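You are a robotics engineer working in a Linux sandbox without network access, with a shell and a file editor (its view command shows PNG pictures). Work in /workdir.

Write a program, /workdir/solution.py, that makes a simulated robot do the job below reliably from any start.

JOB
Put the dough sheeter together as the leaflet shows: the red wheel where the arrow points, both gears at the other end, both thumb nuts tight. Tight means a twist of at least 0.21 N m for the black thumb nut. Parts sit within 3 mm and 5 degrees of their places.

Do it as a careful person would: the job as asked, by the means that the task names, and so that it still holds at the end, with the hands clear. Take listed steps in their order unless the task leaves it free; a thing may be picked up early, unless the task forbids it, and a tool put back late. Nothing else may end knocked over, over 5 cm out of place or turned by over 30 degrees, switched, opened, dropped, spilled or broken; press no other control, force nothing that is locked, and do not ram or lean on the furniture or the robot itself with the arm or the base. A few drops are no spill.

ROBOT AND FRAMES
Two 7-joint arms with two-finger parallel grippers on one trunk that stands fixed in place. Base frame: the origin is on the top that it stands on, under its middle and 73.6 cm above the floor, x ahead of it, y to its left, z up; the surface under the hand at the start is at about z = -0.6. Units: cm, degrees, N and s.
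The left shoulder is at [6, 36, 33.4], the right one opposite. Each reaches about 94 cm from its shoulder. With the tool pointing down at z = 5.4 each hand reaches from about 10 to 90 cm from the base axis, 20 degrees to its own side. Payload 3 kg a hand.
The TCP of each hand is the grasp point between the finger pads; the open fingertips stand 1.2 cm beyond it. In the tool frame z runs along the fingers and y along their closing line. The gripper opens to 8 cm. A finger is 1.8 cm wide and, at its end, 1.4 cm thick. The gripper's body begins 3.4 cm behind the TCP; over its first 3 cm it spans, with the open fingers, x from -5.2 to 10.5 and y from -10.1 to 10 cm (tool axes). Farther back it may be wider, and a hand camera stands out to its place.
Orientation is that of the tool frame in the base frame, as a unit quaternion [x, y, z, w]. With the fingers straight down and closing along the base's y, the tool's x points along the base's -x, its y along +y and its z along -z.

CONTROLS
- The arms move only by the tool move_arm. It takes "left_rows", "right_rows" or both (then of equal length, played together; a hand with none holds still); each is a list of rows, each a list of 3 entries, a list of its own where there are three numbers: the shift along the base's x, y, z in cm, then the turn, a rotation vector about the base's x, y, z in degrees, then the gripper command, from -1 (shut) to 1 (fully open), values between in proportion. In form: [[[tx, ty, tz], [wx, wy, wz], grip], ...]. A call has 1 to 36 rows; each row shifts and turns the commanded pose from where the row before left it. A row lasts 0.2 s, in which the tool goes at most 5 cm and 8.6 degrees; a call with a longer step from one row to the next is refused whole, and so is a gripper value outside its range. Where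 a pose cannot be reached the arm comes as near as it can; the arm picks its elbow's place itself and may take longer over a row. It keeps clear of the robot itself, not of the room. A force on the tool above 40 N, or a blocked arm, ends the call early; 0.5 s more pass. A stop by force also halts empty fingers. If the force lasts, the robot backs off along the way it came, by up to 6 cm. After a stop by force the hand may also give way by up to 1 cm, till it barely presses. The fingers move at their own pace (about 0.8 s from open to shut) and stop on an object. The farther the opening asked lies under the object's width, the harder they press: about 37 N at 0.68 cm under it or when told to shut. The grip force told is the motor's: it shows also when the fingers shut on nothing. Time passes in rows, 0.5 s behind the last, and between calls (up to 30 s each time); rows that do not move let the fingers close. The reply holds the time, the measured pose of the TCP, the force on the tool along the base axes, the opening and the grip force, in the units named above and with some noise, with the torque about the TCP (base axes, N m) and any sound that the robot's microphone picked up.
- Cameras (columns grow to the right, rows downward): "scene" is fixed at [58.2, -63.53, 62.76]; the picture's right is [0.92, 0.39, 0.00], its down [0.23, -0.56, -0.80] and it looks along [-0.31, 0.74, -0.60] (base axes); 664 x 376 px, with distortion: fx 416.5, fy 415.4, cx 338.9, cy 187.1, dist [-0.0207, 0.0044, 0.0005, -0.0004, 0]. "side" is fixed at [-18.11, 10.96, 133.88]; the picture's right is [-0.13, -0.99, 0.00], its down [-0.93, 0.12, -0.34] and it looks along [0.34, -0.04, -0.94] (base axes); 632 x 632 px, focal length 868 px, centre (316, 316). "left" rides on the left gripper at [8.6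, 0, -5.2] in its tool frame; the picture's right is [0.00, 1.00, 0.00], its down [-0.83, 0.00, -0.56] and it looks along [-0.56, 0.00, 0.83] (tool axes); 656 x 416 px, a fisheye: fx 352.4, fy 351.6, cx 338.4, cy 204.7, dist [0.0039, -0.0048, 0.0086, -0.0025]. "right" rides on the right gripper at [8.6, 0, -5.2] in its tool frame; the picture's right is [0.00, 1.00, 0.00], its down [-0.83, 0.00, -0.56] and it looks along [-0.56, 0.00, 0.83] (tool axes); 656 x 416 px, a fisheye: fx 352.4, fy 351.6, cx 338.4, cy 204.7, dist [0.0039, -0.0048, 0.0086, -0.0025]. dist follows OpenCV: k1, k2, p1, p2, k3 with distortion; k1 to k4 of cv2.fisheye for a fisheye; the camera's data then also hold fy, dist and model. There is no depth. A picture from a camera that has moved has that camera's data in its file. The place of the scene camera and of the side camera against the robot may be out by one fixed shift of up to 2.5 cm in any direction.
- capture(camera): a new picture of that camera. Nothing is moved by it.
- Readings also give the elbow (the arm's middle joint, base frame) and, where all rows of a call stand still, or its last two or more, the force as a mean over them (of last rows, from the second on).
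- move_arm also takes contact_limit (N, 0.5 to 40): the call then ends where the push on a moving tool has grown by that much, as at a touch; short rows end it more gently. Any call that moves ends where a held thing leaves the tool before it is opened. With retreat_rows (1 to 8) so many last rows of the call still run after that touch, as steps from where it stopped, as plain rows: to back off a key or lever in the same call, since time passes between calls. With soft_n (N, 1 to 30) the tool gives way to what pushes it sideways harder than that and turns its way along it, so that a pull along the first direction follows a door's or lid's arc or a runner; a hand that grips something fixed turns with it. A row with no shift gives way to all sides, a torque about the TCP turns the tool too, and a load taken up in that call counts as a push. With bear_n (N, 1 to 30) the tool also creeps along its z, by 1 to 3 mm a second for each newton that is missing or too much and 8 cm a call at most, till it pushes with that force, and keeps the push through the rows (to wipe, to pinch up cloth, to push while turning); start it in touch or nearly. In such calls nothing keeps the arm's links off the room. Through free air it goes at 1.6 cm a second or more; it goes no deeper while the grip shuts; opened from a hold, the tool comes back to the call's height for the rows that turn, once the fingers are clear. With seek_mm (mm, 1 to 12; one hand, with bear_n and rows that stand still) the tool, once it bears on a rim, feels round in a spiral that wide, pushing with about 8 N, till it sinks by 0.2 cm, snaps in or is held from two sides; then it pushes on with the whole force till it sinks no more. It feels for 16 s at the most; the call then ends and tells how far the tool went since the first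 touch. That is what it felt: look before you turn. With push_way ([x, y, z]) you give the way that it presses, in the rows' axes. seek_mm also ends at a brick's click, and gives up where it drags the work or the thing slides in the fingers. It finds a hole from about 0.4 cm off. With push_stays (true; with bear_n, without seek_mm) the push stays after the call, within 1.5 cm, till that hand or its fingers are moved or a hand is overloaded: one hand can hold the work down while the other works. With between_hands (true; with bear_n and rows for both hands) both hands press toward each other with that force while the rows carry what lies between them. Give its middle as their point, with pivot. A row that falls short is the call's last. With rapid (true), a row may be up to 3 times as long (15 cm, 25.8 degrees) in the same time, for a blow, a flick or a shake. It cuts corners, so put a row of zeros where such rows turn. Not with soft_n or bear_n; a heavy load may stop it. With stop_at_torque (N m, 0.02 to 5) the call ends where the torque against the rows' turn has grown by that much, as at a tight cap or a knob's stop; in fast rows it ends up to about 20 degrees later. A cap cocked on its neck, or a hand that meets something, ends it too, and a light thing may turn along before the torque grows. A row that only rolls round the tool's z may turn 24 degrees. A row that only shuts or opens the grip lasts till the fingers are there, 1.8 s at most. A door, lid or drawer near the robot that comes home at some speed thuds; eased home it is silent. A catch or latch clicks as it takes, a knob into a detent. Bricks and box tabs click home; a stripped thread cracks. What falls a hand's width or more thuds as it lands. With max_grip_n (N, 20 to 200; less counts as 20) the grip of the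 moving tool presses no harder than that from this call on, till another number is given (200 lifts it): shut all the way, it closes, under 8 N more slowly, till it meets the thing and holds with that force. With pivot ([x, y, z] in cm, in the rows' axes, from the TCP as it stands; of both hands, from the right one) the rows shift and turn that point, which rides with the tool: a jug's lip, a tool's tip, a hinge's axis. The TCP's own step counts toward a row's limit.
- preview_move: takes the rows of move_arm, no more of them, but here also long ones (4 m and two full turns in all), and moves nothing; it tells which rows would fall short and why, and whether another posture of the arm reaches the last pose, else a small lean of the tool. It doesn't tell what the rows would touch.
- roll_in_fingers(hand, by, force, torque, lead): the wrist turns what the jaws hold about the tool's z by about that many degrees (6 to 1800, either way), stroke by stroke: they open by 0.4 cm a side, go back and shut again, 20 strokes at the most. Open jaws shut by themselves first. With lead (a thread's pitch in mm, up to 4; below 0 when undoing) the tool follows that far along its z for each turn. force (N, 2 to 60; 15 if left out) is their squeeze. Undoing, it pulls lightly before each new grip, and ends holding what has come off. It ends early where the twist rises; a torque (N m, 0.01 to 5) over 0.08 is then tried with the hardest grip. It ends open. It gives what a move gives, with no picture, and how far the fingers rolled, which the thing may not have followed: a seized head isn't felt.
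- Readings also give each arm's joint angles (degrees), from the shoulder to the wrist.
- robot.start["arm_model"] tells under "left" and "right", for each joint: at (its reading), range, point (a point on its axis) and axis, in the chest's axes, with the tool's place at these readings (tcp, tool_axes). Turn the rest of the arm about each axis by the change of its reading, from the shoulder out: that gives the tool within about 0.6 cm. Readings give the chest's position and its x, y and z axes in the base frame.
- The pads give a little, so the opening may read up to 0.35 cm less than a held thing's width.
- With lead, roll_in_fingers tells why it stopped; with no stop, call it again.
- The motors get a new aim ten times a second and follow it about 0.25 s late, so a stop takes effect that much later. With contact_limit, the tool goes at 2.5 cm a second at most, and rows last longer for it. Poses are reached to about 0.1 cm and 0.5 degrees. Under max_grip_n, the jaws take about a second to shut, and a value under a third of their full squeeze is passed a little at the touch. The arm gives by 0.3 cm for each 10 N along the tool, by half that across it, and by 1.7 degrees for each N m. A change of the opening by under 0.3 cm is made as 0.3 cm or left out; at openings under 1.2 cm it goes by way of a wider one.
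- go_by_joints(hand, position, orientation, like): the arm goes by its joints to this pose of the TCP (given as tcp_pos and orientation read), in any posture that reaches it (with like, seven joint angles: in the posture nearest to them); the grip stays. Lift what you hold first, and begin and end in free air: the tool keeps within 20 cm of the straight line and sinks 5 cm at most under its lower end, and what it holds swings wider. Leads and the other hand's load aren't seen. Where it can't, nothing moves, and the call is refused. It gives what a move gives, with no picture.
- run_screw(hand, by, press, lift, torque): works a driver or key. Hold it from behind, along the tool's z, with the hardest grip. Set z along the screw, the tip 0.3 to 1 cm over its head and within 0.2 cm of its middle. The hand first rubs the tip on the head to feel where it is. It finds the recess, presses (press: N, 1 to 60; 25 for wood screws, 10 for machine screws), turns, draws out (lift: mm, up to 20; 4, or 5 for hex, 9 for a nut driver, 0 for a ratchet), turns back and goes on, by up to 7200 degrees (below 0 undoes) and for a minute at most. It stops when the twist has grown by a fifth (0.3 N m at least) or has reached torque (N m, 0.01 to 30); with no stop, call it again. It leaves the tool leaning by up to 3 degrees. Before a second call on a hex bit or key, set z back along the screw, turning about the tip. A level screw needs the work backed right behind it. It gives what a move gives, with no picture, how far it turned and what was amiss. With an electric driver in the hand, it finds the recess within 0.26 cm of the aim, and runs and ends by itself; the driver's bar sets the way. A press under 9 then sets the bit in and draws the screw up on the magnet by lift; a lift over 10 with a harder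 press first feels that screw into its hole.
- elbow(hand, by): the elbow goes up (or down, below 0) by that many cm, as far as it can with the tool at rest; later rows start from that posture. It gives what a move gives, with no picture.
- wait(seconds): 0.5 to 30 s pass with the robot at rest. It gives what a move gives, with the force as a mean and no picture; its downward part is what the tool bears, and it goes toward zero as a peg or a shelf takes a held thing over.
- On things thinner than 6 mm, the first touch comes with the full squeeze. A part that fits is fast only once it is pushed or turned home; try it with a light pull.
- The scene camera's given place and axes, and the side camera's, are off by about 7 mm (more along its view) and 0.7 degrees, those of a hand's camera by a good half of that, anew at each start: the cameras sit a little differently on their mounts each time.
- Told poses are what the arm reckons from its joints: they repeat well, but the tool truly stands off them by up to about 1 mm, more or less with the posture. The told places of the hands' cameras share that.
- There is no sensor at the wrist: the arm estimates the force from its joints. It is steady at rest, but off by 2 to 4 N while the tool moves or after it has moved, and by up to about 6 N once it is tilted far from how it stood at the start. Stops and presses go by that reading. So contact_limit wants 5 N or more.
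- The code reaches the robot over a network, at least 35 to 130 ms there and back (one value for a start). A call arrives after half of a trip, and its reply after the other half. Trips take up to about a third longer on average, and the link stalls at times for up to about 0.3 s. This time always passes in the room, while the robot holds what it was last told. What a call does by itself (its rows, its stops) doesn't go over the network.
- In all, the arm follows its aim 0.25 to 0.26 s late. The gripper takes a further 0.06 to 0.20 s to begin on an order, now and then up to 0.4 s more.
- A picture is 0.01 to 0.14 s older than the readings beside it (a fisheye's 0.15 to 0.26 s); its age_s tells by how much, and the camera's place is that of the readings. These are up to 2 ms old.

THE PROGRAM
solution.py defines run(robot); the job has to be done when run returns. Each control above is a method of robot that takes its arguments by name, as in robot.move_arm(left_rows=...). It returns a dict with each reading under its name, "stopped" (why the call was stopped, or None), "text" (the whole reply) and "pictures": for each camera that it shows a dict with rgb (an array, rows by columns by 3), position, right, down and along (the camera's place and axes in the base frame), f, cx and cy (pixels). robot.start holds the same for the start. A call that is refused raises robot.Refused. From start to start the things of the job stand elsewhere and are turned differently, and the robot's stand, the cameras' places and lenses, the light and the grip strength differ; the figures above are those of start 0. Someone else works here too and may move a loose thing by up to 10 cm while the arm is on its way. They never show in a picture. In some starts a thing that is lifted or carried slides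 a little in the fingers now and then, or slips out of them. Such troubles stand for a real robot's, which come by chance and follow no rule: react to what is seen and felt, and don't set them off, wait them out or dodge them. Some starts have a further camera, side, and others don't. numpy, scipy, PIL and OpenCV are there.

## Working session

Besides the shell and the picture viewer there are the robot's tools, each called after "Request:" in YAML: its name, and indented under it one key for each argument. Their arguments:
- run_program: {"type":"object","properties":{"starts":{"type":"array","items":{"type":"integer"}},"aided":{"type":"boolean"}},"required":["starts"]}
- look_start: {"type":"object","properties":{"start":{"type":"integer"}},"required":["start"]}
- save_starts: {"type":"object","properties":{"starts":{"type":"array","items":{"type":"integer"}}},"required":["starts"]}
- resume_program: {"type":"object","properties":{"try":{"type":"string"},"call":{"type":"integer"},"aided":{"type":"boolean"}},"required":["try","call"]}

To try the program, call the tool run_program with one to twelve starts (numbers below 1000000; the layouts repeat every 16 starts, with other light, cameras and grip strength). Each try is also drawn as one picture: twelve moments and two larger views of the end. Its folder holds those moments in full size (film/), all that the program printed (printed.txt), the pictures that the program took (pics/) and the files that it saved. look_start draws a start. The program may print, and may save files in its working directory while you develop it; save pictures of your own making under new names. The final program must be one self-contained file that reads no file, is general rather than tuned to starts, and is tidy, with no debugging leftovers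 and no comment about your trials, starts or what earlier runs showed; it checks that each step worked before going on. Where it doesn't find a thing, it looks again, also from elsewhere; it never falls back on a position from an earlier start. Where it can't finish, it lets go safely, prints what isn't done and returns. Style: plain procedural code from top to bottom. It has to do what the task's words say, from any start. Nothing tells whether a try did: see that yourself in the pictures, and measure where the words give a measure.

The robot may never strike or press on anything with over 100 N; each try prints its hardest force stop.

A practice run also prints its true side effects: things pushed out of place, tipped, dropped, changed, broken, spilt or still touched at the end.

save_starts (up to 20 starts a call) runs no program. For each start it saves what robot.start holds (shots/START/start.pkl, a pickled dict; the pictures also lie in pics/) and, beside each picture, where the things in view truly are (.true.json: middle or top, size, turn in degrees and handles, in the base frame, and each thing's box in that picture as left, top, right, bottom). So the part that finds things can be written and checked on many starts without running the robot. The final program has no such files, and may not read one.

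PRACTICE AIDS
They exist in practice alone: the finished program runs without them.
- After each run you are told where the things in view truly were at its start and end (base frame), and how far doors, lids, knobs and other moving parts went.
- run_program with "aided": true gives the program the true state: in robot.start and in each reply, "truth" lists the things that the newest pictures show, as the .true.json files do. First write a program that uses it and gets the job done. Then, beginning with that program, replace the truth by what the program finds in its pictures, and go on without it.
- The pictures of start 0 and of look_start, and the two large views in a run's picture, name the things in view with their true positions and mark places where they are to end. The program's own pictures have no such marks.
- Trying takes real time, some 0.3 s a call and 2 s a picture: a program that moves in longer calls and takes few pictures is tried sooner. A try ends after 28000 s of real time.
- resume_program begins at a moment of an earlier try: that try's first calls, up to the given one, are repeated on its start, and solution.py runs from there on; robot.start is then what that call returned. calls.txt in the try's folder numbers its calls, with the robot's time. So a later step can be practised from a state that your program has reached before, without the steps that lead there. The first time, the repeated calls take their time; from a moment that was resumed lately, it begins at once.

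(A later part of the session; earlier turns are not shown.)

```bash
cd /workdir && cat src/f_find.py src/g_room.py src/h_parts.py
```

```text
# ---------------------------------------------------------------- colours seen from above

CELL = 0.25
GRID = np.stack(np.meshgrid(np.arange(-10, 85, CELL), np.arange(-75, 90, CELL), indexing='ij'), -1)


def tints(rgb):
    """Redness, yellowness and lightness."""
    red, green, blue = np.moveaxis(np.log(rgb.astype(np.float32) + 6), -1, 0)
    return np.stack([red - green, (red + green) / 2 - blue, (red + green + blue) / 3], -1)


def set_white(job, hand):
    """The grey fingers give a camera's colour cast, and the table the tint of the wood."""
    views = [view for view in job['views'] if view['hand'] == hand]
    fingers = surface_points(finger_solids(views[0]['opening']), 0.3)
    pixels = project(views[0]['lens'], apply(inverse(job['mounts'][hand]), fingers[fingers[:, 2] < -0.5]))
    pixels = pixels[None, pixels[:, 1] < views[0]['rgb'].shape[0] - 4]
    white = np.median([tints(sample(view['rgb'], pixels))[0] for view in views], (0, 1)) * (1, 1, 0)
    seen = np.concatenate([tints(view['rgb'][::8, ::8]).reshape(-1, 3) for view in views]) - white
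    job['white'][hand], job['wood'][hand] = white, np.median(seen[(seen[:, 1] > 0.1) & (seen[:, 0] > 0)], 0)


def ramp(values, low, high):
    return np.clip((values - low) / (high - low), 0, 1)


def colour_share(job, view, colour):
    """For each pixel, how well it matches a colour."""
    if 'tints' not in view:
        view['tints'] = np.int16(1000 * (tints(cv2.blur(view['rgb'], (3, 3))) - job['white'][view['hand']]))
    red, yellow, light = (layer * np.float32(0.001) for layer in cv2.split(view['tints']))
    wood = job['wood'][view['hand']].tolist()
    grey = ramp(yellow, 0.75 * wood[1], 0.35 * wood[1]) * ramp(np.abs(red - 0.01), 0.14, 0.07)
    return {'green': lambda: ramp(red, -0.06, -0.16),
            'red': lambda: ramp(red, 0.4, 0.65),
            'brass': lambda: ramp(yellow - wood[1], 0.15, 0.45) * ramp(red, 0.7, 0.5),
            'white': lambda: grey * ramp(light - wood[2], -0.15, 0.25),
            'black': lambda: grey * ramp(light - wood[2], 0.45, 0.1) * ramp(yellow, -0.2, -0.1),
            'steel': lambda: grey,
            'grain': lambda: np.clip(light - cv2.GaussianBlur(light, (0, 0), 4), -0.04, 0.04),
            'wood': lambda: ramp(yellow + red, 0, 1.2 * (wood[0] + wood[1]))}[colour]()


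def blot(mask, view, points):
    """Blanks the outline of points given in the camera's axes."""
    points = points[points[:, 2] > 0.3 * np.linalg.norm(points, axis=1)]
    if len(points):
        cv2.fillConvexPoly(mask, cv2.convexHull(project(view['lens'], points).astype(np.int32)), 0)


def clear_pixels(job, view, things):
    """Where a picture shows neither the robot nor one of the things; the flat bases of the stands stay clear."""
    mask = np.ones(view['rgb'].shape[:2], np.float32)
    mask[[0, -1]] = mask[:, [0, -1]] = 0
    back = inverse(camera_of(job, view))
    groups = [(view['tool'], finger_solids(view['opening']), 1)] + [(view['tool'] @ at, solids, 1) for at, solids in HAND_BODY[:1]]
    groups += [(at, solids[solids[:, 3] + solids[:, 6] > 1], 1) for at, solids in ROBOT_FIXED]
    groups += [(thing['pose'], thing['model']['solids'][1 if thing['kind'] in STANDS else 0:], thing['scale'])
               for thing in things]
    for at, solids, scale in groups:
        for solid in solids[solids[:, 0] != HOLE]:
            blot(mask, view, apply(back @ at, scale * solid_hull(solid)))
    return cv2.erode(mask, np.ones((5, 5), np.uint8))


def solid_hull(solid):
    angle = np.linspace(0, 2 * np.pi, 16, endpoint=False)
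    ring = np.c_[np.cos(angle), np.sin(angle)]
    ring = ring / np.abs(ring).max(1, keepdims=True) if solid[0] == BOX else ring
    spots = np.concatenate([np.c_[ring, np.full(16, end)] for end in (-1, 0, 1)])
    return solid[1:4] + solid[4:7] * np.roll(spots, 1 if solid[0] == ROD_X else 0, 1)


def from_above(job, views, colours, height, things):
    """Maps of the colours on a level plane, from all views that see it past the things."""
    cells = np.dstack([GRID[::4, ::4], np.full(GRID[::4, ::4].shape[:2], height)])
    rows, columns = (np.indices(GRID.shape[:2]) / 4).astype(np.float32)
    total, weights = 0, 0.02
    for view in views:
        points = apply(inverse(camera_of(job, view)), cells)
        span = np.linalg.norm(points, axis=-1)
        worth = (30 / np.maximum(span, 30)) ** 2 * ((camera_of(job, view)[2, 3] - height) / span) ** 3
        coarse = np.dstack([project(view['lens'], points), worth]).astype(np.float32)
        fine = cv2.remap(coarse, columns, rows, cv2.INTER_LINEAR, borderMode=cv2.BORDER_REPLICATE)
        weight = sample(clear_pixels(job, view, things), fine) * fine[..., 2]
        total = total + np.array([sample(colour_share(job, view, colour), fine) for colour in colours]) * weight
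        weights = weights + weight
    return dict(zip(colours, total / weights))


def map_peaks(maps, patches, yaws, count, apart, region=True):
    """The best places for a pattern of patches: (colour, x, half length, half width, weight of the rim) each."""
    reach = int(max(abs(x) + length + width for _, x, length, width, _ in patches) / CELL) + 6
    spots = np.moveaxis(np.indices((2 * reach + 1,) * 2) - reach, 0, -1) * CELL
    best, turned = np.full(GRID.shape[:2], -1.0), np.zeros(GRID.shape[:2])
    for yaw in yaws:
        local, kernels = spots @ turn(Z, yaw)[:2, :2], {}
        for colour, x, length, width, rim_weight in patches:
            out = (np.abs(local - (x, 0)) - (length, width)).max(-1)
            inside, rim = out < 0, (out > 0.4) & (out < 1.4)
            kernels[colour] = kernels.get(colour, 0) + inside / inside.sum() - rim_weight * rim / rim.sum()
        score = sum(cv2.filter2D(maps[colour], -1, kernels[colour]) for colour in kernels) / len(patches)
        turned[score > best], best = yaw, np.maximum(best, score)
    best, peaks = best * region, []
    for _ in range(count):
        cell = np.unravel_index(best.argmax(), best.shape)
        peaks.append((best[cell], GRID[cell], turned[cell]))
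        best[np.linalg.norm(GRID - GRID[cell], axis=-1) < apart] = -1
    return peaks


# ---------------------------------------------------------------- fitting things to pictures

def edge_maps(view):
    """How near each pixel is to a colour step, for eight directions of the step."""
    if 'edges' not in view:
        across, down = (cv2.Sobel(view['image'], -1, *order) / 4 for order in ((1, 0), (0, 1)))
        xx, yy, xy = (across * across).sum(-1), (down * down).sum(-1), (across * down).sum(-1)
        slope = np.sqrt(xx + yy)
        strength = np.clip((slope - view['grain']) / (slope + 4 * view['grain']), 0, 1)
        doubled = np.arctan2(2 * xy, xx - yy)
        layers = [strength * np.maximum(np.cos(doubled - index * np.pi / 4), 0) ** 2 for index in range(8)]
        view['edges'] = np.array([255 * cv2.GaussianBlur(cv2.dilate(layer, np.ones((3, 3), np.uint8)), (0, 0), 1.2)
                                  for layer in layers], np.uint8)
    return view['edges']


def screens_in(job, view, things):
    """What may hide a thing in a view: the fingers and the given things."""
    back = inverse(camera_of(job, view))
    return ([(finger_solids(view['opening']) + np.r_[0, 0, 0, 0, 0.15, 0.15, 0.15, 0, 0], back @ view['tool'], 1)]
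            + [(thing['model']['solids'], back @ thing['pose'], thing['scale']) for thing in things])


def screening(job, view, thing):
    """The known things that lie near the line of sight to a thing."""
    eye = camera_of(job, view)[:3, 3]
    line = np.linspace(eye, thing['pose'][:3, 3], 30)
    size = np.linalg.norm(model_points(thing['model']), axis=1).max() + 1
    return [other for other in job['things'] if other is not thing and other['kind'] != 'board' and
            inside_distance(other['model']['solids'], apply(inverse(other['pose']), line) / other['scale']).min() < size]


def best_views(job, views, thing, count):
    """The views that show most of a thing, from differing sides."""
    worth, ways = [], []
    for view in views:
        camera = camera_of(job, view)
        way = camera[:3, 3] - thing['pose'][:3, 3]
        screens = screens_in(job, view, screening(job, view, thing))
        seen = visible_edges(view, thing['model'], inverse(camera) @ thing['pose'], thing['scale'], screens)
        worth.append(len(seen['points']) ** 2 / max(np.linalg.norm(way), 18))
        ways.append(unit(way))
    worth, ways, chosen = np.array(worth), np.array(ways), []
    floor = 0.06 * worth.max()
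    while len(chosen) < count and worth.max() > floor:
        chosen.append(worth.argmax())
        worth *= np.clip(np.linalg.norm(ways - ways[chosen[-1]], axis=1) * 2 + 0.3, 0, 1)
        worth[chosen] = 0
    return [views[index] for index in chosen]


def best_poses(job, views, thing, poses, span, count):
    """Of the poses, each shifted within a span, those whose outlines lie best on the pictures' edges."""
    shifts = np.stack(np.meshgrid(*[np.linspace(-half, half, 2 * int(np.ceil(half / 0.25)) + 1) for half in span]),
                      -1).reshape(-1, 3)
    total, samples = np.zeros((len(poses), len(shifts))), np.full((len(poses), 1), 10.0)
    for view in views:
        back, maps = inverse(camera_of(job, view)), edge_maps(view)
        screens = screens_in(job, view, screening(job, view, thing))
        for index, at in enumerate(poses):
            edges = visible_edges(view, thing['model'], back @ at, thing['scale'], screens)
            some = slice(None, None, 1 + len(edges['points']) // 120)
            points = apply(back @ at, edges['points'][some] * thing['scale'])
            pixels, normal = edges['pixels'][some], edges['normal'][some]
            slope = np.stack([project(view['lens'], points + way) - pixels for way in back[:3, :3].T], -1)
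            column, row = np.moveaxis(np.rint(pixels[..., None] + slope @ shifts.T).astype(int), 1, 0)
            layer = np.rint(np.arctan2(normal[:, 1], normal[:, 0]) * 8 / np.pi).astype(int) % 8
            total[index] += maps[layer[:, None], row.clip(0, maps.shape[1] - 1), column.clip(0, maps.shape[2] - 1)].sum(0)
            samples[index] += len(points)
    score = total / samples
    return [shifted(poses[index], shifts[score[index].argmax()]) for index in np.argsort(-score.max(1))[:count]]


def fit_thing(job, views, thing, at, spread=(1, 1, 1, 15, 15, 15), reaches=(6, 4, 3, 2), about=None):
    """A thing's pose that fits the views, from a first guess, and the share of its edges that were found.

    spread tells how far the guess may be off along and about the axes of the pose about, or the base's.
    """
    about = pose(at[:3, 3]) if about is None else about
    backs, rest = [inverse(camera_of(job, view)) @ about for view in views], inverse(about) @ at
    sights = [(view, thing['model'], screens_in(job, view, screening(job, view, thing))) for view in views]
    values, share, _ = fit_edges(sights, lambda six: [(back @ nudge(six) @ rest, thing['scale']) for back in backs],
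                                 np.zeros(6), spread, reaches)
    return about @ nudge(values) @ rest, share


def calibrate(job, views, reaches):
    """Fits the frame's pose and size, and how the cameras truly sit on the hands."""
    frame = job['frame']
    start = frame['pose']
    told = job['told mounts']
    before = [np.r_[off[:3, 3], rotation_vector(off[:3, :3])]
              for off in (inverse(told[hand]) @ job['mounts'][hand] for hand in HANDS)]

    def unpack(values):
        mounts = {hand: told[hand] @ nudge(before[side] + values[7 + 6 * side:13 + 6 * side])
                  for side, hand in enumerate(HANDS)}
        return start @ nudge(values[:6]), frame['scale'] + values[6] / 10, mounts

    def place(values):
        at, scale, mounts = unpack(values)
        return [(inverse(view['tool'] @ mounts[view['hand']]) @ at, scale) for view in views]

    sights = [(view, frame['model'], screens_in(job, view, [])) for view in views]
    spread = [1, 1, 1, 0.1, 0.1, 3, 0.4] + [0.15, 0.15, 0.3, 0.3, 0.3, 0.3] * 2
    values, share, _ = fit_edges(sights, place, np.zeros(19), spread, reaches)
    frame['pose'], frame['scale'], job['mounts'] = unpack(values)
    return share


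# ---------------------------------------------------------------- the frame and the room

def find_frame(job):
    """Finds the frame in the first pictures; tells whether its edges fit."""
    views, best = job['views'], (0, None, None, None)
    green = from_above(job, views, ['green'], 0.4, [])
    (_, place, yaw), = map_peaks(green, [('green', 0, 9.5, 8, 0.5)], range(-180, 0, 6), 1, 10)
    frame = job['frame'] = make_thing('frame', pose((*place, -0.4), turn(Z, yaw)), 1.0)
    job['things'] = [frame]
    near = best_views(job, views, frame, 12)
    poses = [frame['pose'] @ pose(axes=turn(Z, quarter + off)) for quarter in (0, 90) for off in range(-9, 10, 3)]
    for scale in (0.94, 1.0, 1.06, 0.88, 1.12):
        frame['scale'], job['mounts'] = scale, dict(job['told mounts'])
        frame['pose'], = best_poses(job, near[:6], frame, poses, (2, 2, 0.75), 1)
        share = calibrate(job, near, (12, 8, 5, 4, 3, 2))
        if share > best[0]:
            best = share, frame['pose'], frame['scale'], job['mounts']
        if share > 0.48:
            break
    _, frame['pose'], frame['scale'], job['mounts'] = best
    return best[0] > 0.36


def table_height(job):
    return job['frame']['pose'][2, 3]


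def on_table(job, margin):
    """Which cells of the maps lie within the walls."""
    return (job['bounds'][1:, 3] - GRID @ job['bounds'][1:, :2].T).min(-1) > margin


def find_walls(job, wood):
    """Takes each edge of the table, but the robot's own, for a wall."""
    bounds = [[0, 0, -1, -table_height(job)]]
    for bearing, nearest in ((0, 62), (90, 40), (-90, 40)):
        best = 0, None, None
        for angle in bearing + np.arange(-15, 15.1, 0.5):
            normal = turn(Z, angle)[:, 0]
            offsets = np.maximum(GRID @ normal[:2], 0).ravel()
            profile = np.bincount((offsets / CELL).astype(int), wood.ravel())
            step = np.convolve(profile, np.r_[-np.ones(6), np.ones(6)], 'same')
            step[:int(nearest / CELL)] = step[-20:] = 0
            if step.max() > best[0]:
                best = step.max(), normal, step.argmax() * CELL
        bounds.append([*best[1], max(best[2], 36 * abs(best[1][1]) + 15)])
    job['bounds'] = np.array(bounds)


def find_leaflet(job, wood):
    """The leaflet hides the wood behind the frame and leans away from the robot."""
    bare = (1 - wood) * on_table(job, 1) * (GRID[..., 0] > job['frame']['pose'][0, 3] + 8)
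    best = 0, None
    patches = [('bare', 4, 4, 20.5, 0.4), ('wood', -2, 1.5, 20.5, 0)]
    for _, place, yaw in map_peaks({'bare': bare, 'wood': wood}, patches, range(-30, 31, 3), 4, 3):
        for scale in (0.96, 1.0, 1.04):
            poses = [pose((*place, table_height(job)), turn(Z, yaw + off - 90) @ turn(X, LEAFLET_LEAN))
                     @ pose((0, 15.3 * scale, 0)) for off in range(-6, 7, 2)]
            sheet = make_thing('leaflet', poses[3], scale, SHEET)
            views = best_views(job, job['views'], sheet, 6)
            at, share = fit_thing(job, views, sheet, best_poses(job, views, sheet, poses, (3, 4, 0), 1)[0],
                                  (1, 1, 1, 0.1, 0.1, 2), (8, 5, 3))
            if share > best[0]:
                best = share, make_thing('leaflet', at, scale, LEAFLET)
        if best[0] > 0.5:
            break
    job['things'].append(best[1])
    return best[0]


def footprint(thing, margin):
    """Which cells of the maps lie under a thing's bounding box."""
    points = thing_points(thing, pose(axes=turn(Z, -heading(thing['pose'][:3, 0])) @ thing['pose'][:3, :3]))[:, :2]
    local = (GRID - thing['pose'][:2, 3]) @ turn(Z, heading(thing['pose'][:3, 0]))[:2, :2]
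    return ((local > points.min(0) - margin) & (local < points.max(0) + margin)).all(-1)


def stripe_map(job):
    """Where the table bears the boldly striped wood of the parts board and the roller rest."""
    grain = from_above(job, job['views'], ['grain'], table_height(job) + 1, job['things'])['grain']
    across, down = cv2.Sobel(grain, -1, 1, 0), cv2.Sobel(grain, -1, 0, 1)
    xx, yy, xy = (cv2.GaussianBlur(square, (0, 0), 1.5) for square in (across * across, down * down, across * down))
    bold = np.sqrt(np.hypot(xx - yy, 2 * xy))
    usual = np.median(bold[on_table(job, 2) & (bold > 0.002)])
    return cv2.medianBlur(ramp(bold, 1.3 * usual, 2.6 * usual).astype(np.float32), 5)


def striped_patch(job, stripes, region):
    """The pose and half sizes of the largest striped rectangle in a region."""
    (_, place, _), = map_peaks({'stripes': stripes}, [('stripes', 0, 8, 8, 0)], [0], 1, 1, region)
    steps, best = np.arange(-20, 20, CELL), (-np.inf, None, None)
    spots = np.stack(np.meshgrid(steps, steps, indexing='ij'), -1)
    for yaw in np.arange(0, 90, 1.5):
        cells = (place + spots @ turn(Z, yaw)[:2, :2].T - GRID[0, 0]) / CELL
        local, spans = sample(stripes * region, cells[..., ::-1]) - 0.36, [slice(50, 110)] * 2
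        for axis in (0, 1, 0, 1):
            sums = np.r_[0, np.cumsum((local[:, spans[1]] if axis == 0 else local[spans[0]].T).sum(1))]
            first, last = np.indices((len(sums),) * 2)
            gain = np.where(np.abs((last - first) * CELL - 20) < 6, sums[last] - sums[first], -np.inf)
            spans[axis] = slice(*np.unravel_index(gain.argmax(), gain.shape))
        low, high = (steps[0] + CELL * (np.array(ends) - 0.5) for ends in zip(*[(span.start, span.stop) for span in spans]))
        at = pose((*place, table_height(job)), turn(Z, yaw)) @ pose((*(low + high) / 2, 0))
        best = max(best, (gain.max(), at, (high - low) / 2 - 0.4), key=lambda trial: trial[0])
    return best[1:]


def find_stands(job):
    """Finds the roller rest by its forks, under a roller or in a striped patch; the other patch is the board."""
    stripes = stripe_map(job)
    filled, region, seeds = stripes.copy(), on_table(job, 0) & ~footprint(job['frame'], 0), []
    for thing in job['things']:
        if thing['kind'] in KINDS and thing_points(thing)[:, 2].min() > table_height(job) + 0.6:
            filled[footprint(thing, 0.5) & (stripes < 0.6)] = 0.6
            if 'roller' in thing['kind']:
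                under = pose((*thing['pose'][:2, 3], table_height(job)), turn(Z, heading(thing['pose'][:3, 0])))
                seeds += [under @ pose((0, a * 4.56, 0)) for a in SIGNS]
    at, half = striped_patch(job, filled, region)
    seeds += [at, striped_patch(job, filled, region & ~footprint(make_thing('board', at, 1.0, parts_board(*half)), 1))[0]]
    rest, fits = make_thing('rest', at, job['frame']['scale']), []
    for rest['pose'] in seeds:
        views = best_views(job, job['views'], rest, 6)
        poses = [rest['pose'] @ pose(axes=turn(Z, quarter + off)) for quarter in (0, 90) for off in range(-9, 10, 3)]
        guess, = best_poses(job, views[:4], rest, poses, (3, 3, 0), 1)
        fits.append(fit_thing(job, views, rest, guess, (1, 1, 0.1, 0.1, 0.1, 3)))
    rest['pose'] = max(fits, key=lambda fit: fit[1])[0]
    at, half = striped_patch(job, filled, region & ~footprint(rest, 1))
    boards = [make_thing('board', at @ pose(axes=turn(Z, 90 * quarter)), 1.0,
                         parts_board(*np.maximum(np.roll(half, quarter) + (0.6, -0.1), 10))) for quarter in range(4)]

    def stripes_on_rails(board):
        points = thing_points(board)
        cells = (points[points[:, 2] > table_height(job) + 1.5, :2] - GRID[0, 0]) / CELL
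        return sample(stripes, cells[None, :, ::-1]).mean()

    job['things'] += [rest, min(boards, key=stripes_on_rails)]


# ---------------------------------------------------------------- finding the loose parts

def leanings(tilts, count):
    return [turn(turn(Z, 360 * index / count)[:, 0], tilt) for tilt in tilts for index in range(count if tilt % 180 else 1)]


def spun(axes, yaws):
    return [turn(Z, yaw) @ one for one in axes for yaw in yaws]


# For each kind: how many there are, its colour patches as seen from above and their heights over the table,
# the level of the patches in the model, how far its seeds may be off, and the attitudes it may lie in.
ROLLER_PATCHES = [('steel', 0, 5.5, 1.4, 0.4), ('brass', 7.4, 0.9, 0.7, 0), ('brass', -7.4, 0.9, 0.7, 0)]
ROLLER_ATTITUDES = spun([turn(Y, pitch) for pitch in range(-20, 21, 5)], (-4, 0, 4))
KINDS = {
    'wheel roller': {'count': 1, 'seeds': 3, 'sure': 0.36, 'patches': ROLLER_PATCHES + [('red', 9.3, 0.5, 2.4, 0)] * 2, 'heights': (3, 5),
                     'level': 0, 'span': (1, 1, 1.25), 'yaws': range(0, 360, 6), 'attitudes': ROLLER_ATTITUDES},
    'plain roller': {'count': 1, 'seeds': 3, 'sure': 0.36, 'patches': ROLLER_PATCHES + [('white', -9.1, 0.4, 1.6, 0)], 'heights': (2.5, 5),
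                     'level': 0, 'span': (1, 1, 1.25), 'yaws': range(0, 360, 6), 'attitudes': ROLLER_ATTITUDES},
    'bridge': {'count': 1, 'seeds': 4, 'sure': 0.48, 'patches': [('green', 0, 8, 2.5, 0.5)], 'heights': (1, 2.5), 'level': 0.5,
               'span': (1, 1, 1.25), 'yaws': range(0, 180, 6),
               'attitudes': spun(leanings((0, 7, 14), 8) + [turn(X, roll) for roll in (90, 140, 220, 270)], (-2, 2))},
    'plate': {'count': 2, 'seeds': 8, 'sure': 0.48, 'patches': [('white', 0, 5, 2.4, 0.7)], 'heights': (1,), 'level': 0.5,
              'span': (0.75, 0.75, 1.25), 'yaws': range(0, 180, 6),
              'attitudes': spun(leanings((0, 10), 8) + [turn(X, roll) for roll in (90, 180, 270)], (-2, 2))},
    'block': {'count': 4, 'seeds': 12, 'sure': 0.45, 'patches': [('brass', 0, 0.7, 0.7, 0.7)], 'heights': (1.7,), 'level': 0,
              'span': (0.5, 0.5, 0.75), 'yaws': [0],
              'attitudes': spun([np.eye(3), turn(X, 90), turn(Y, 90)], range(0, 180, 15))
              + spun(leanings((28,), 6), range(0, 180, 20))},
    'nut': {'count': 2, 'seeds': 30, 'sure': 0.48, 'patches': [('black', 0, 1.0, 1.0, 0.8)], 'heights': (1.7,), 'level': 0.2,
            'span': (0.5, 0.5, 0.75), 'yaws': [0], 'attitudes': leanings((0, 22, 45, 90, 140, 180), 10)},
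}


def colour_match(job, views, thing, at):
    """How well the pictures show a thing's colours at a pose; None where they don't show the place."""
    found = []
    for view in views:
        seen = inverse(camera_of(job, view)) @ at
        screens = screens_in(job, view, screening(job, view, thing))
        for colour, x, length, width, _ in KINDS[thing['kind']]['patches']:
            spots = [(x + a * length, b * width, KINDS[thing['kind']]['level']) for a in (-0.8, -0.3, 0.3, 0.8) for b in (-0.7, 0.7)]
            points = apply(seen, np.array(spots) * thing['scale'])
            pixels = project(view['lens'], points)
            good = (points[:, 2] > 1) & (pixels > 2).all(1) & (pixels < np.array(view['rgb'].shape[1::-1]) - 3).all(1)
            for solids, screen_seen, scale in screens:
                back = inverse(screen_seen)
                good &= ~hidden(solids, back[:3, 3] / scale, apply(back, points) / scale)
            found.extend(sample(colour_share(job, view, colour), pixels[None])[0, good])
    return np.mean(found) if len(found) >= 5 else None


def pin_down(job, views, thing, poses, span, tries):
    """Searches the poses for the one that fits the views; gives the thing that pose, and returns its worth."""
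    best = 0, thing['pose']
    for guess in best_poses(job, views[:4], thing, poses, span, tries):
        at, share = fit_thing(job, views, thing, guess)
        sunk = table_height(job) - thing_points(thing, at)[:, 2].min()
        # Shade and glint can spoil the colours, so they count for less where the edges fit well.
        match = max(colour_match(job, views, thing, at) or 0, 0.8 * ramp(share, 0.45, 0.6))
        worth = share * np.sqrt(match) - max(0, sunk - 0.3)
        best = max(best, (worth, at), key=lambda pair: pair[0])
    thing['pose'] = best[1]
    return best[0]


def overlaps(thing, other):
    """Whether a thing's middle lies in or right at another thing."""
    middle = apply(inverse(other['pose']) @ thing['pose'], [Z * KINDS[thing['kind']]['level']]) / other['scale']
    return inside_distance(other['model']['solids'], middle)[0] < (-0.2 if other['kind'] in STANDS else 0.4)


def candidates(job, views, kind, region, wanted, lift):
    """Things of a kind that the views show apart from the known things, on the table or so much over it; the likeliest first."""
    facts, peaks, found = KINDS[kind], [], []
    colours = sorted({patch[0] for patch in facts['patches']})
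    known = [thing for thing in lying_things(job) if not lift or thing['kind'] == kind]
    for height in np.add(facts['heights'], lift):
        maps = from_above(job, views, colours, table_height(job) + height, known)
        peaks += [(*peak, height) for peak in map_peaks(maps, facts['patches'], facts['yaws'], facts['seeds'], 3, region)]
    for strength, place, yaw, height in sorted(peaks, key=lambda peak: -peak[0]):
        sure = [thing for thing in found if thing['worth'] > facts['sure']]
        if len(sure) >= wanted or strength < 0.1:
            break
        at = pose((*place, table_height(job) + height - facts['level']), turn(Z, yaw))
        thing = make_thing(kind, at, job['frame']['scale'])
        near = best_views(job, views, thing, 6)
        if near and not any(overlaps(thing, other) for other in sure):
            poses = [at @ pose(axes=axes) for axes in facts['attitudes']]
            thing['worth'] = pin_down(job, near, thing, poses, facts['span'], 3)
            thing['strength'] = strength
            found.append(thing)
    kept = []
    for thing in sorted(found, key=lambda thing: -thing['worth']):
        if thing['worth'] > 0.25 and not any(overlaps(thing, other) for other in kept + lying_things(job)):
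            kept.append(thing)
    return kept
```

```bash
cd /workdir && cat src/i_a_grips.py
```

```text
# ---------------------------------------------------------------- planning grips

# The leaflet's steps: what is fitted, its name, and its place in the frame.
STEPS = ([('wheel roller', 'wheel roller', (0, 0, SLOT_FLOOR + 1.02))]
         + [('block', 'lower block', (a * UPRIGHT_X, 0, SLOT_FLOOR + 3.16)) for a in SIGNS]
         + [('plain roller', 'plain roller', (0, 0, SLOT_FLOOR + 5.3))]
         + [('block', 'upper block', (a * UPRIGHT_X, 0, SLOT_FLOOR + 7.44)) for a in SIGNS]
         + [('bridge', 'bridge', (0, 0, UPRIGHT_TOP))]
         + [('nut', 'thumb nut', (a * UPRIGHT_X, a * STUD_Y, UPRIGHT_TOP + BRIDGE_THICKNESS + 0.75)) for a in SIGNS]
         + [('plate', 'feed plate', (0, a * PIN_Y, PIN_POST_TOP)) for a in SIGNS])
HALF_TURNS = [np.eye(3), turn(Z, 180)]
ROLLS = [turn(X, roll) for roll in range(-45, 46, 15)]
SYMMETRIES = {'wheel roller': ROLLS, 'plain roller': ROLLS, 'bridge': HALF_TURNS, 'plate': HALF_TURNS,
              'block': HALF_TURNS + [turn(X, 180), turn(Y, 180)], 'nut': spun([np.eye(3)], range(0, 360, 20))}
# The faces that a part can be set down on, from the right one to the worst.
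FACES = {'block': [[np.eye(3), turn(X, 180)], [turn(axis, 90 * a) for axis in (X, Y) for a in SIGNS]],
         'nut': [[np.eye(3)], [turn(Y, 90 * a) for a in SIGNS], [turn(Y, 180)]],
         'plate': [[np.eye(3)], [turn(Y, 90 * a) for a in SIGNS], [turn(Y, 180)]]}
LEAST_GAP, STEEPEST = 0.2, 56


def loosened(width, slack=0.7):
    """The opening at which the fingers are clear of a width."""
    return np.clip(np.add(width, slack), 1.3, 8)


def grip_family(scale, width, closings, spots, offsets, pitches, exact=True):
    """Grips that put a spot of the part at an offset from the TCP; spots and offsets end with a cost."""
    return [{'tool': pose(np.multiply(spot[:3], scale), closing @ turn(Y, pitch)) @ pose((-aside, 0, -depth)),
             'width': width * scale, 'cost': spot[3] + cost, 'exact': exact}
            for closing in closings for spot in spots for aside, depth, cost in offsets for pitch in pitches]


def make_grips(job, kind):
    """The ways to hold a part. With an exact grip it can go to its place; the others only serve to lay it elsewhere."""
    scale = job['frame']['scale']
    across, along = [half @ DOWN for half in HALF_TURNS], [turn(Z, 90 * a) @ DOWN for a in SIGNS]
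    middle, pitches, around = [(0, 0, 0, 0)], range(-40, 41, 10), range(-180, 180, 10)
    if 'roller' in kind:
        balance = 0.5 if kind == 'wheel roller' else -0.3
        grips = grip_family(scale, 4.0, across, [(x, 0, 0, 1.5 * abs(x - balance)) for x in np.arange(-4.5, 4.6, 0.75)],
                            [(0, 0, 0)], range(-50, 51, 5))
        if kind == 'wheel roller':
            grips += grip_family(scale, 1.23, along, [(9.28, 0, 2.4, 25)], [(0, 0, 0)], pitches, False)
    elif kind == 'bridge':
        offsets = [(0, 0.55, 0), (0, 0.9, 1)]
        grips = grip_family(scale, 1.38, across[:1], [(x, 0, 1.75, 1.5 * abs(x)) for x in np.arange(-2.7, 2.8, 0.9)], offsets, pitches)
        grips += grip_family(scale, 6.72, along[:1], [(0, 0, 1.75, 5)], offsets, pitches, False)
        grips += grip_family(scale, 5.88, across[:1], [(x, 0, 0.4, 4 + abs(x)) for x in (-7, -5, 5, 7)], [(0, 1, 0)], pitches, False)
    elif kind == 'plate':
        grips = grip_family(scale, 0.49, along, [(5.415, y, 1.6, abs(y)) for y in (-1.8, -0.9, 0, 0.9, 1.8)],
                            [(0, 0.55, 0), (0, 0.9, 1.5)], pitches)
        grips += grip_family(scale, 5.66, across, [(0, 0, 0.3, 2), (5.3, 0, 1.2, 3)], [(0, 0.5, 0), (0, 1.1, 1)], around, False)
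    elif kind == 'nut':
        grips = grip_family(scale, 2.86, across[:1], [(0, 0, 0.2, 0)], [(0, 0.65, 0), (0, 0.95, 2)], [0])
        grips += grip_family(scale, 2.86, across[:1], [(0, 0, 0.1, 0)], [(0, 0.3, 0), (0, 0.65, 0.5), (0, 1, 2)], around, False)
    else:
        offsets = [(aside, depth, 3 * abs(aside) + cost) for aside in (-0.45, 0, 0.45)
                   for depth, cost in ((0.55, 0), (0.85, 0.3), (1.15, 1.5))]
        grips = grip_family(scale, 2.26, along[:1], middle, offsets, range(-90, 90, 10))
        offsets = [(0, depth, 2 * depth) for depth in (0.55, 1.0, 1.4)]
        grips += grip_family(scale, 2.8, across[:1], middle, offsets, range(-90, 90, 10), False)
        grips += grip_family(scale, 2.2, [turn(X, 90) @ DOWN], middle, offsets, range(-90, 90, 10), False)
    gaps = hand_room(job, model_points(MODELS[kind]) * scale, [grip['tool'] for grip in grips],
                     [grip['width'] + 0.5 for grip in grips])
    return [grip for grip, gap in zip(grips, gaps) if gap > 0.12]


def points_near(scene, place, radius=24):
    return scene['points'][scene['tree'].query_ball_point(place, radius)]


def tool_gaps(job, points, tools, openings):
    """The least gaps between the hand at these poses and the points, the table or the walls."""
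    tools = np.asarray(tools)
    tips = np.array([(0.9 * a, b, 1.2) for a, b in CORNERS]) * np.ones((len(tools), 1, 1))
    tips[..., 1] *= np.reshape(openings, (-1, 1)) / 2 + 1.42
    walls = [wall_room(job, corners @ tools[:, :3, :3].transpose(0, 2, 1) + tools[:, None, :3, 3]).min(1)
             for corners in (job['hand points'], tips)]
    return np.min([hand_room(job, points, tools, openings), walls[0] - 0.3, walls[1] + 0.1], 0)


def shaft_gaps(job, points, tools, openings, back=0.0, least=LEAST_GAP):
    """The same for the whole way in: straight down, and then by so much along the fingers."""
    tools, gaps = np.asarray(tools), np.ones(len(tools))
    openings = np.broadcast_to(openings, len(tools))
    for along, up in [(along, 0) for along in np.arange(0, back + 0.1, 0.8)] + [(back, up) for up in (1, 2, 3.5, 5.5, 8, 11)]:
        left = gaps >= least
        if left.any():
            moved = tools[left]
            moved[:, :3, 3] += up * Z - along * moved[:, :3, 2]
            gaps[left] = np.minimum(gaps[left], tool_gaps(job, points, moved, openings[left]))
    return gaps


def tilt_cost(tool):
    return (slant(-tool[:3, 2]) / 14) ** 2


def strain(scene, tool):
    """What a leaning tool costs, more if it points away from the arm, and a wrist near its end."""
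    outward = unit((tool[:3, 3] - scene['arm']['point'][0])[:2]) @ tool[:2, 2]
    return (tilt_cost(tool) + 6 * max(0, outward - 0.25)
            + 0.4 * max(0, abs(bearing_and_roll(scene['arm'], tool)[1] + 45) - 140))


def ways_in(job, scene, thing, goal, seats, width, spare=0.0):
    """For each seat in the hand, the ways for a part to its place: cost, tool pose, and how far short the hand stops.

    A block slides down the rest of its slot. spare is room for the seat to turn out otherwise.
    """
    points, ways, least = points_near(scene, goal[:3, 3]), [[] for _ in seats], LEAST_GAP - 0.1 + spare / 3
    trials = [(index, goal @ pose(axes=symmetry) @ inverse(seat))
              for index, seat in enumerate(seats) for symmetry in SYMMETRIES[thing['kind']]]
    trials = [(index, tool) for index, tool in trials
              if slant(-tool[:3, 2]) < 48 - 10 * spare and not ('roller' in thing['kind'] and abs(tool[2, 1]) > 0.14)]
    slot = UPRIGHT_TOP * thing['scale'] + table_height(job) - goal[2, 3]
    for short in np.arange(slot - 0.1 - 2 * spare, 0, -0.3).tolist()[::-1] if thing['kind'] == 'block' else [0]:
        if trials:
            gaps = shaft_gaps(job, points, [shifted(tool, Z * short) for _, tool in trials], loosened(width), least=least)
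            for (index, tool), gap in zip(trials, gaps):
                if gap >= least:
                    ways[index].append((strain(scene, tool) + short + 1.2 / gap, tool, short))
            trials = [trial for trial, gap in zip(trials, gaps) if gap < 0.35]
    return [sorted(found, key=lambda way: way[0]) for found in ways]


def grudge(job, tool):
    """What it costs to come back to a grip that has been tried."""
    return sum(cost for old, cost in job['tried'] if distance(tool, old) < 1.5 and angle_between(tool, old) < 25)


def ways_to_take(job, scene, thing, grips):
    """Grips for which the hand has room where the part lies, open and shut, the best first."""
    others = points_near(scene, thing['pose'][:3, 3])
    points = np.concatenate([others, thing_points(thing)])
    trials = [(grip, thing['pose'] @ pose(axes=symmetry) @ grip['tool'])
              for grip in grips for symmetry in SYMMETRIES[thing['kind']]]
    trials = sorted([(grip['cost'] + strain(scene, tool) + grudge(job, tool), grip, tool)
                     for grip, tool in trials if slant(-tool[:3, 2]) < STEEPEST], key=lambda trial: trial[0])
    for first in range(0, len(trials), 100):
        costs, grips, tools = zip(*trials[first:first + 100])
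        widths = [grip['width'] for grip in grips]
        options = [(slack, back, loosened(widths, slack)) for slack in (0.7, 1.2, 2.0) for back in (0, 2.4)]
        gaps = np.minimum([shaft_gaps(job, points, tools, openings, back) for _, back, openings in options],
                          shaft_gaps(job, others, tools, widths))
        extra = (np.where(gaps >= LEAST_GAP, 1.2 / np.maximum(gaps, 0.1), np.inf)
                 + [[1 / slack + back / 2] for slack, back, _ in options])
        for index in np.argsort(costs + extra.min(0))[:np.isfinite(extra.min(0)).sum()]:
            _, back, openings = options[extra[:, index].argmin()]
            yield {'cost': costs[index] + extra[:, index].min(), 'grip': grips[index], 'tool': tools[index],
                   'opening': openings[index], 'back': back}


def pinches(thing, tools, openings):
    """How deep a small part lies between the pads at these poses, and how wide it is there."""
    x, y, z = (tools[:, :3, :3].transpose(0, 2, 1) @ (thinned(thing_points(thing), 0.25).T - tools[:, :3, 3:])).transpose(1, 0, 2)
    depth = np.minimum(1.2 - z, 1.2 - np.abs(x)) * (np.abs(y) < openings[:, None] / 2)
    bite = np.zeros(len(tools))
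    for level in np.arange(0.1, 1.01, 0.1):
        inside = depth > level
        width = np.where(inside, y, -9).max(1) - np.where(inside, y, 9).min(1)
        bite += 0.1 * ramp(width / np.ptp(model_points(thing['model']), axis=0)[:2].max() / thing['scale'], 0.45, 0.62)
    return bite


def leaning_tools(values):
    """Tool poses from rows that begin with a bearing, a pitch and a roll; their places are still to be filled in."""
    tools = np.tile(np.eye(4), (len(values), 1, 1))
    tools[:, :3, :3] = Rotation.from_euler('ZYX', values[:, :3], degrees=True).as_matrix() @ DOWN
    return tools


def best_values(job, judge, low, high):
    """Searches from all bearings for the rows of values that a judge rates highest."""
    chance, low, high = job['chance'], np.r_[-720, low], np.r_[720, high]
    values = chance.uniform(low, high, (24, 100, len(low)))
    values[..., 0] = 15 * (np.arange(24)[:, None] + chance.random((24, 100)))
    values = np.concatenate([rows[np.argsort(-judge(rows)[0])[:2]] for rows in values])
    for kept in np.geomspace(48, 8, 26).astype(int):
        shape = (len(values), 420 // len(values))
        steps = chance.normal(0, np.r_[100, (high - low)[1:]], (*shape, len(low))) * 10 ** chance.uniform(-2, -0.9, (*shape, 1))
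        trials = np.clip(values[:, None] + steps * (np.arange(shape[1]) > 0)[:, None], low, high)
        worth = judge(trials.reshape(-1, len(low)))[0].reshape(shape)
        values = trials[np.arange(shape[0]), worth.argmax(1)][np.argsort(-worth.max(1))[:kept]]
    return values


def cramped_ways(job, scene, thing):
    """Searches all leanings of the hand for some pinch of a small part where no regular grip has room."""
    middle = thing['pose'][:3, 3]
    others, beside = (thinned(points_near(scene, middle, radius), 0.3) for radius in (20, 9))
    points = np.concatenate([others, thinned(thing_points(thing), 0.2)])

    def judge(values):
        tools = leaning_tools(values)
        tools[:, :3, 3] = middle - (tools[:, :3, :3] @ values[:, 3:6, None])[..., 0]
        bite, gaps = pinches(thing, tools, values[:, 6]), shaft_gaps(job, points, tools, values[:, 6], least=0.1)
        for closing in (0.5, 1):
            free = gaps >= 0.1
            openings = values[free, 6] + closing * (2.2 - values[free, 6])
            gaps[free] = np.clip(shaft_gaps(job, beside, tools[free], openings, least=0.1), 0.1, gaps[free])
        worth = (np.minimum(gaps, 0.45) + 0.3 * np.minimum(gaps, 0.7) + np.minimum(bite, 0.55) + 0.3 * bite - 0.04 * np.abs(values[:, 4])
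                 - (values[:, 1] / 140) ** 2 - (values[:, 2] / 60) ** 2 - [grudge(job, tool) / 40 for tool in tools])
        return worth, tools, bite, gaps

    found = best_values(job, judge, (-50, -25, -0.8, -2.5, 0.3, 3), (50, 25, 0.8, 2.5, 2.2, 8))
    for values, worth, tool, bite, gap in zip(found, *judge(found)):
        debug('cramped', round(worth, 2), round(bite, 2), round(gap, 2), values.round(1))
        if bite > 0.35 and gap > max(0.12, 0.5 - 0.05 * thing['tries']):
            yield {'cost': -worth, 'tool': tool, 'opening': values[6], 'back': 0, 'aside': values[4], 'grip': {
                'tool': inverse(thing['pose']) @ tool @ pose(values[4] * Y), 'width': 2.6 * thing['scale'], 'exact': False}}


def free_height(scene, tool, cover, least):
    """How far over a pose the hand, with what it holds, is in free air, or else has the most room."""
    heights = np.arange(least, 24, 1.5)
    rooms = scene['tree'].query(apply(tool, cover) + heights[:, None, None] * Z, distance_upper_bound=2.4)[0].min(1)
    return heights[np.argmax(np.minimum(rooms, 3) - 0.03 * heights)]


def posture_over(job, hand, scene, tool, height, back=0.0):
    """A posture over a tool pose from which the arm can go straight down to it, or None."""
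    above = shifted(tool, Z * height - back * tool[:3, 2])
    for joints, _ in clear_postures(job, hand, [above], scene, 1.0, with_hand=False):
        way = follow(job['arms'][hand], joints, between(above, shifted(tool, -Z * 0.3)))
        if way is not None and arm_room(job, hand, way, scene, with_hand=False).min() > 0.6:
            return joints
    return None


def stretch(job, hand, places):
    """How far places are from an arm's handiest distance."""
    return np.abs(np.linalg.norm(places[..., :2] - job['arms'][hand]['point'][0, :2], axis=-1) - 52)


def hands_for(job, place):
    return sorted(HANDS, key=lambda hand: stretch(job, hand, place) - 4 * (hand == job['busy']))


def planning_scene(job, hand, without):
    """The surroundings as they will be once the other arm has made way."""
    other, arm = OTHER[hand], job['arms'][OTHER[hand]]
    at = tool_at(arm, PARKED)
    parked = {other + '_joint angles': PARKED, other + '_tcp_pos': at[:3, 3],
              other + '_orientation': Rotation.from_matrix(at[:3, :3]).as_quat()}
    return surroundings({**job, 'reply': {**job['reply'], **parked}}, hand, without)


def plan_take(job, hand, scene, thing, ways, can_finish):
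    """The first of the ways to take a part that the arm reaches and can go on from."""
    tried = []
    for way in ways:
        if any(angle_between(way['tool'], old) < 13 and distance(way['tool'], old) < 2 for old in tried):
            continue
        cover = np.concatenate([scene['cover'], thinned(thing_points(thing, inverse(way['grip']['tool'])), 1)])
        height = free_height(scene, way['tool'], cover, 7.5)
        joints = posture_over(job, hand, scene, way['tool'], height, way['back'])
        if joints is None:
            tried.append(way['tool'])
        elif can_finish(way['grip']):
            return {**way, 'hand': hand, 'joints': joints, 'height': height}
    return None


def plan_fitting(job, thing, goal, without=()):
    """A way to take a part so that it can go straight to its place, or None."""
    grips = [grip for grip in job['grips'][thing['kind']] if grip['exact']]
    plans = []
    for hand in hands_for(job, thing['pose'][:3, 3]):
        scene = planning_scene(job, hand, [thing, *without])
        ways = ways_in(job, scene, thing, goal, [inverse(grip['tool']) for grip in grips], grips[0]['width'], 0.3)
        usable = [{**grip, 'cost': grip['cost'] + found[0][0], 'ways': found} for grip, found in zip(grips, ways) if found]
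        plan = plan_take(job, hand, scene, thing, ways_to_take(job, scene, thing, usable), lambda grip: any(
            posture_over(job, hand, scene, tool, 11) is not None for _, tool, _ in grip['ways'][:4]))
        if plan:
            plans.append(plan)
            if plan['cost'] < 11:
                break
    return min(plans, key=lambda plan: plan['cost'], default=None)


def lying_rank(thing):
    """How many quarter turns a part is from lying on its right face."""
    levels = FACES.get(thing['kind'], [[np.eye(3)]])
    return int(np.argmax([max(face[2] @ thing['pose'][2, :3] for face in faces) for faces in levels]))


def ways_to_rest(job, thing, seat, width):
    """How a part that sits so in the hand can be laid on the open table: cost, rank of the face, and the part's pose."""
    faces = [[turn(Y, -5) @ roll for roll in ROLLS]] if thing['kind'] == 'wheel roller' else [ROLLS]
    ways = []
    for rank, level in enumerate(FACES.get(thing['kind'], faces if 'roller' in thing['kind'] else [[np.eye(3)]])):
        for face in level:
            for ease in (0, -7, 7, -14, 14) if thing['kind'] in ('block', 'nut') else (0,):
                at = pose(axes=face @ turn(seat[1, :3], ease))
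                at[:3, 3] = 35, 0, table_height(job) - thing_points(thing, at)[:, 2].min()
                tool = at @ inverse(seat)
                if slant(-tool[:3, 2]) < STEEPEST and tool_gaps(job, np.zeros((0, 3)), [tool], width + 1)[0] > 0.1:
                    ways.append((40 * rank + abs(ease) + tilt_cost(tool) / 2, rank, at))
                    break
    return sorted(ways, key=lambda way: way[0])


def plan_laying_down(job, hand, scene, thing, seat, width):
    """A free spot for a part, best one that both arms reach: the part's pose, the tool's, and a posture over it; or None."""
    heights = scene['points'][:, 2] - table_height(job)
    low, tall = (cKDTree(scene['points'][(heights > least) & (heights < 22), :2], balanced_tree=False) for least in (-1, 3.5))
    spots = GRID[::8, ::8][(on_table(job, 9) & (GRID[..., 0] > 15))[::8, ::8]]
    room, walls = low.query(spots)[0], wall_room(job, np.c_[spots, np.full(len(spots), 50)])
    cost = (np.maximum(0, 13 - np.minimum(tall.query(spots)[0], walls - 2)) + np.maximum(0, 6 - room) + 100 * (room < 3)
            + 0.04 * np.linalg.norm(spots - thing['pose'][:2, 3], axis=1) + 0.3 * np.maximum(0, 24 - spots[:, 0])
            + sum(0.5 * np.maximum(0, stretch(job, side, spots) - (15 if side == hand else 19)) for side in HANDS))
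    tried = 0
    for _, _, lying in ways_to_rest(job, thing, seat, width)[:2]:
        for spot in spots[np.argsort(cost)[:300]]:
            points = points_near(scene, (*spot, 0), 32)
            poses = [pose((*spot, lying[2, 3]), axes) for axes in spun([lying[:3, :3]], range(0, 360, 30))]
            for at in sorted(poses, key=lambda at: strain(scene, at @ inverse(seat))):
                tool = at @ inverse(seat)
                if (low.query(thinned(thing_points(thing, at), 1)[:, :2])[0].min() > 1.5 and hand_room(job, points, [tool], width + 2)[0] > 0.9
                        and shaft_gaps(job, points, [tool], width + 1, least=0.1)[0] > 0.1):
                    joints, tried = posture_over(job, hand, scene, tool, 8), tried + 1
                    if joints is not None:
                        return {'at': at, 'tool': tool, 'joints': joints, 'height': 8}
                    if tried > 80:
                        return None
    return None


def plan_shifting(job, thing, without=()):
    """A way to take a part so that it can be laid down elsewhere, on a better face if need be; or None."""
    grips = []
    for grip in job['grips'][thing['kind']]:
        ways = ways_to_rest(job, thing, inverse(grip['tool']), grip['width'])
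        if ways and ways[0][1] <= lying_rank(thing):
            grips.append({**grip, 'cost': grip['cost'] + ways[0][0]})
    scenes = {hand: planning_scene(job, hand, [thing, *without]) for hand in hands_for(job, thing['pose'][:3, 3])}
    for cramped in (False, True) if size_of(thing) < 3 else (False,):
        pinched = list(cramped_ways(job, scenes['left'], thing)) if cramped else None
        for hand, scene in scenes.items():
            plan = plan_take(job, hand, scene, thing, pinched if cramped else ways_to_take(job, scene, thing, grips),
                             lambda grip: plan_laying_down(job, hand, scene, thing, inverse(grip['tool']), grip['width']))
            if plan:
                return plan
    return None


def plan_dragging(job, thing):
    """A way to set a fingertip on a part deep in the frame and draw it towards the gap between the pin posts, or None."""
    frame, top = job['frame'], np.r_[thing['pose'][:2, 3], thing_points(thing)[:, 2].max()]
    x, y, _ = apply(inverse(frame['pose']), top)
    if abs(x) > UPRIGHT_X or abs(y) > 4.5 or size_of(thing) > 3:
        return None
    way = frame['pose'][:3, :2] @ (-x, (np.copysign(5.5, y) if abs(x) < 1.3 else np.clip(y, -2.4, 2.4)) - y)
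    scenes = {hand: planning_scene(job, hand, [thing]) for hand in hands_for(job, top)}
    points = thinned(points_near(scenes['left'], top), 0.3)

    def judge(values):
        tools = leaning_tools(values)
        tips = np.array([(0.8 * a, 5.3 * b, 1.2) for a, b in CORNERS]) @ tools[:, :3, :3].transpose(0, 2, 1)
        tools[:, :3, 3] = top + values[:, 3:4] * unit(way) - tips[np.arange(len(tips)), tips[..., 2].argmin(1)]
        gaps = shaft_gaps(job, points, tools, 8, least=0.1)
        for part in (0.5, 1):
            moved = tools.copy()
            moved[:, :3, 3] += part * values[:, 4:5] * way
            gaps = np.minimum(gaps, np.maximum(0.1, tool_gaps(job, points, moved, 8)))
        worth = (np.minimum(gaps, 0.5) + 0.2 * gaps + 0.35 * values[:, 4] * (gaps > 0.1) - 0.1 * values[:, 3] - (values[:, 1] / 100) ** 2
                 - 0.03 * np.maximum(0, 5 - np.abs(values[:, 2])) - [grudge(job, tool) / 40 for tool in tools])
        return worth, tools, gaps

    found = best_values(job, judge, (-40, -22, -0.4, 0.3), (40, 22, 0.3, 1))
    for values, _, tool, gap in zip(found, *judge(found)):
        debug('dragging', round(gap, 2), values.round(1), way)
        if min(gap, shaft_gaps(job, points, [shifted(tool, values[4] * way)], 8)[0]) < 0.25:
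            continue
        for hand, scene in scenes.items():
            height = free_height(scene, tool, scene['cover'], 7.5)
            joints = posture_over(job, hand, scene, tool, height)
            if joints is not None:
                return {'hand': hand, 'joints': joints, 'height': height, 'tool': tool, 'drag': values[4] * way}
    return None


def neighbours(job, thing, reach):
    """The other loose parts that come so near to a part, the nearest first."""
    tree = cKDTree(thing_points(thing))
    gaps = [(tree.query(thinned(thing_points(other), 0.5))[0].min(), other) for other in loose_parts(job) if other is not thing]
    return [other for gap, other in sorted(gaps, key=lambda pair: pair[0]) if gap < reach]


def burdens(job, thing):
    """The parts that would be caught if a part were lifted."""
    swept = np.concatenate([thinned(thing_points(thing), 0.4) + Z * height for height in np.arange(0.4, 5, 0.4)])
    return [other for other in neighbours(job, thing, 2) if other['pose'][2, 3] > thing_points(thing)[:, 2].min() + 0.3
            and inside_distance(other['model']['solids'], apply(inverse(other['pose']), swept) / other['scale']).min() < -0.15]


def blockers(job, thing):
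    """The parts that leave the hand no room at a part."""
    near = neighbours(job, thing, 8)
    for other in near:
        if plan_shifting(job, thing, [other]):
            yield other
    if len(near) > 1 and plan_shifting(job, thing, near):
        yield from near


def crowds_the_frame(job, thing):
    """Whether a part lies on the frame's base, or where the fitted rollers would be in the way of the hand."""
    frame = job['frame']
    outside = (np.abs(apply(inverse(frame['pose']), thing_points(thing))[:, :2]) - np.multiply((10, 8.5), frame['scale'])).max(1).min()
    if outside > 8 or thing['kind'] == 'wheel roller':
        return False
    fitted = np.concatenate([thing_points(make_thing(kind, goal_of(job, place), frame['scale']))
                             for kind, _, place in STEPS if 'roller' in kind and kind != thing['kind']])
    if outside < -0.3 or cKDTree(fitted[:, :2]).query(thing_points(thing)[:, :2])[0].min() < 1:
        return True
    points = np.r_[fitted, thing_points(frame)]
    scene = {'points': points, 'tree': cKDTree(points), 'arm': job['arms']['left']}
    return not any(slant(-way['tool'][:3, 2]) < 35 for way in ways_to_take(job, scene, thing, job['grips'][thing['kind']]))
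```

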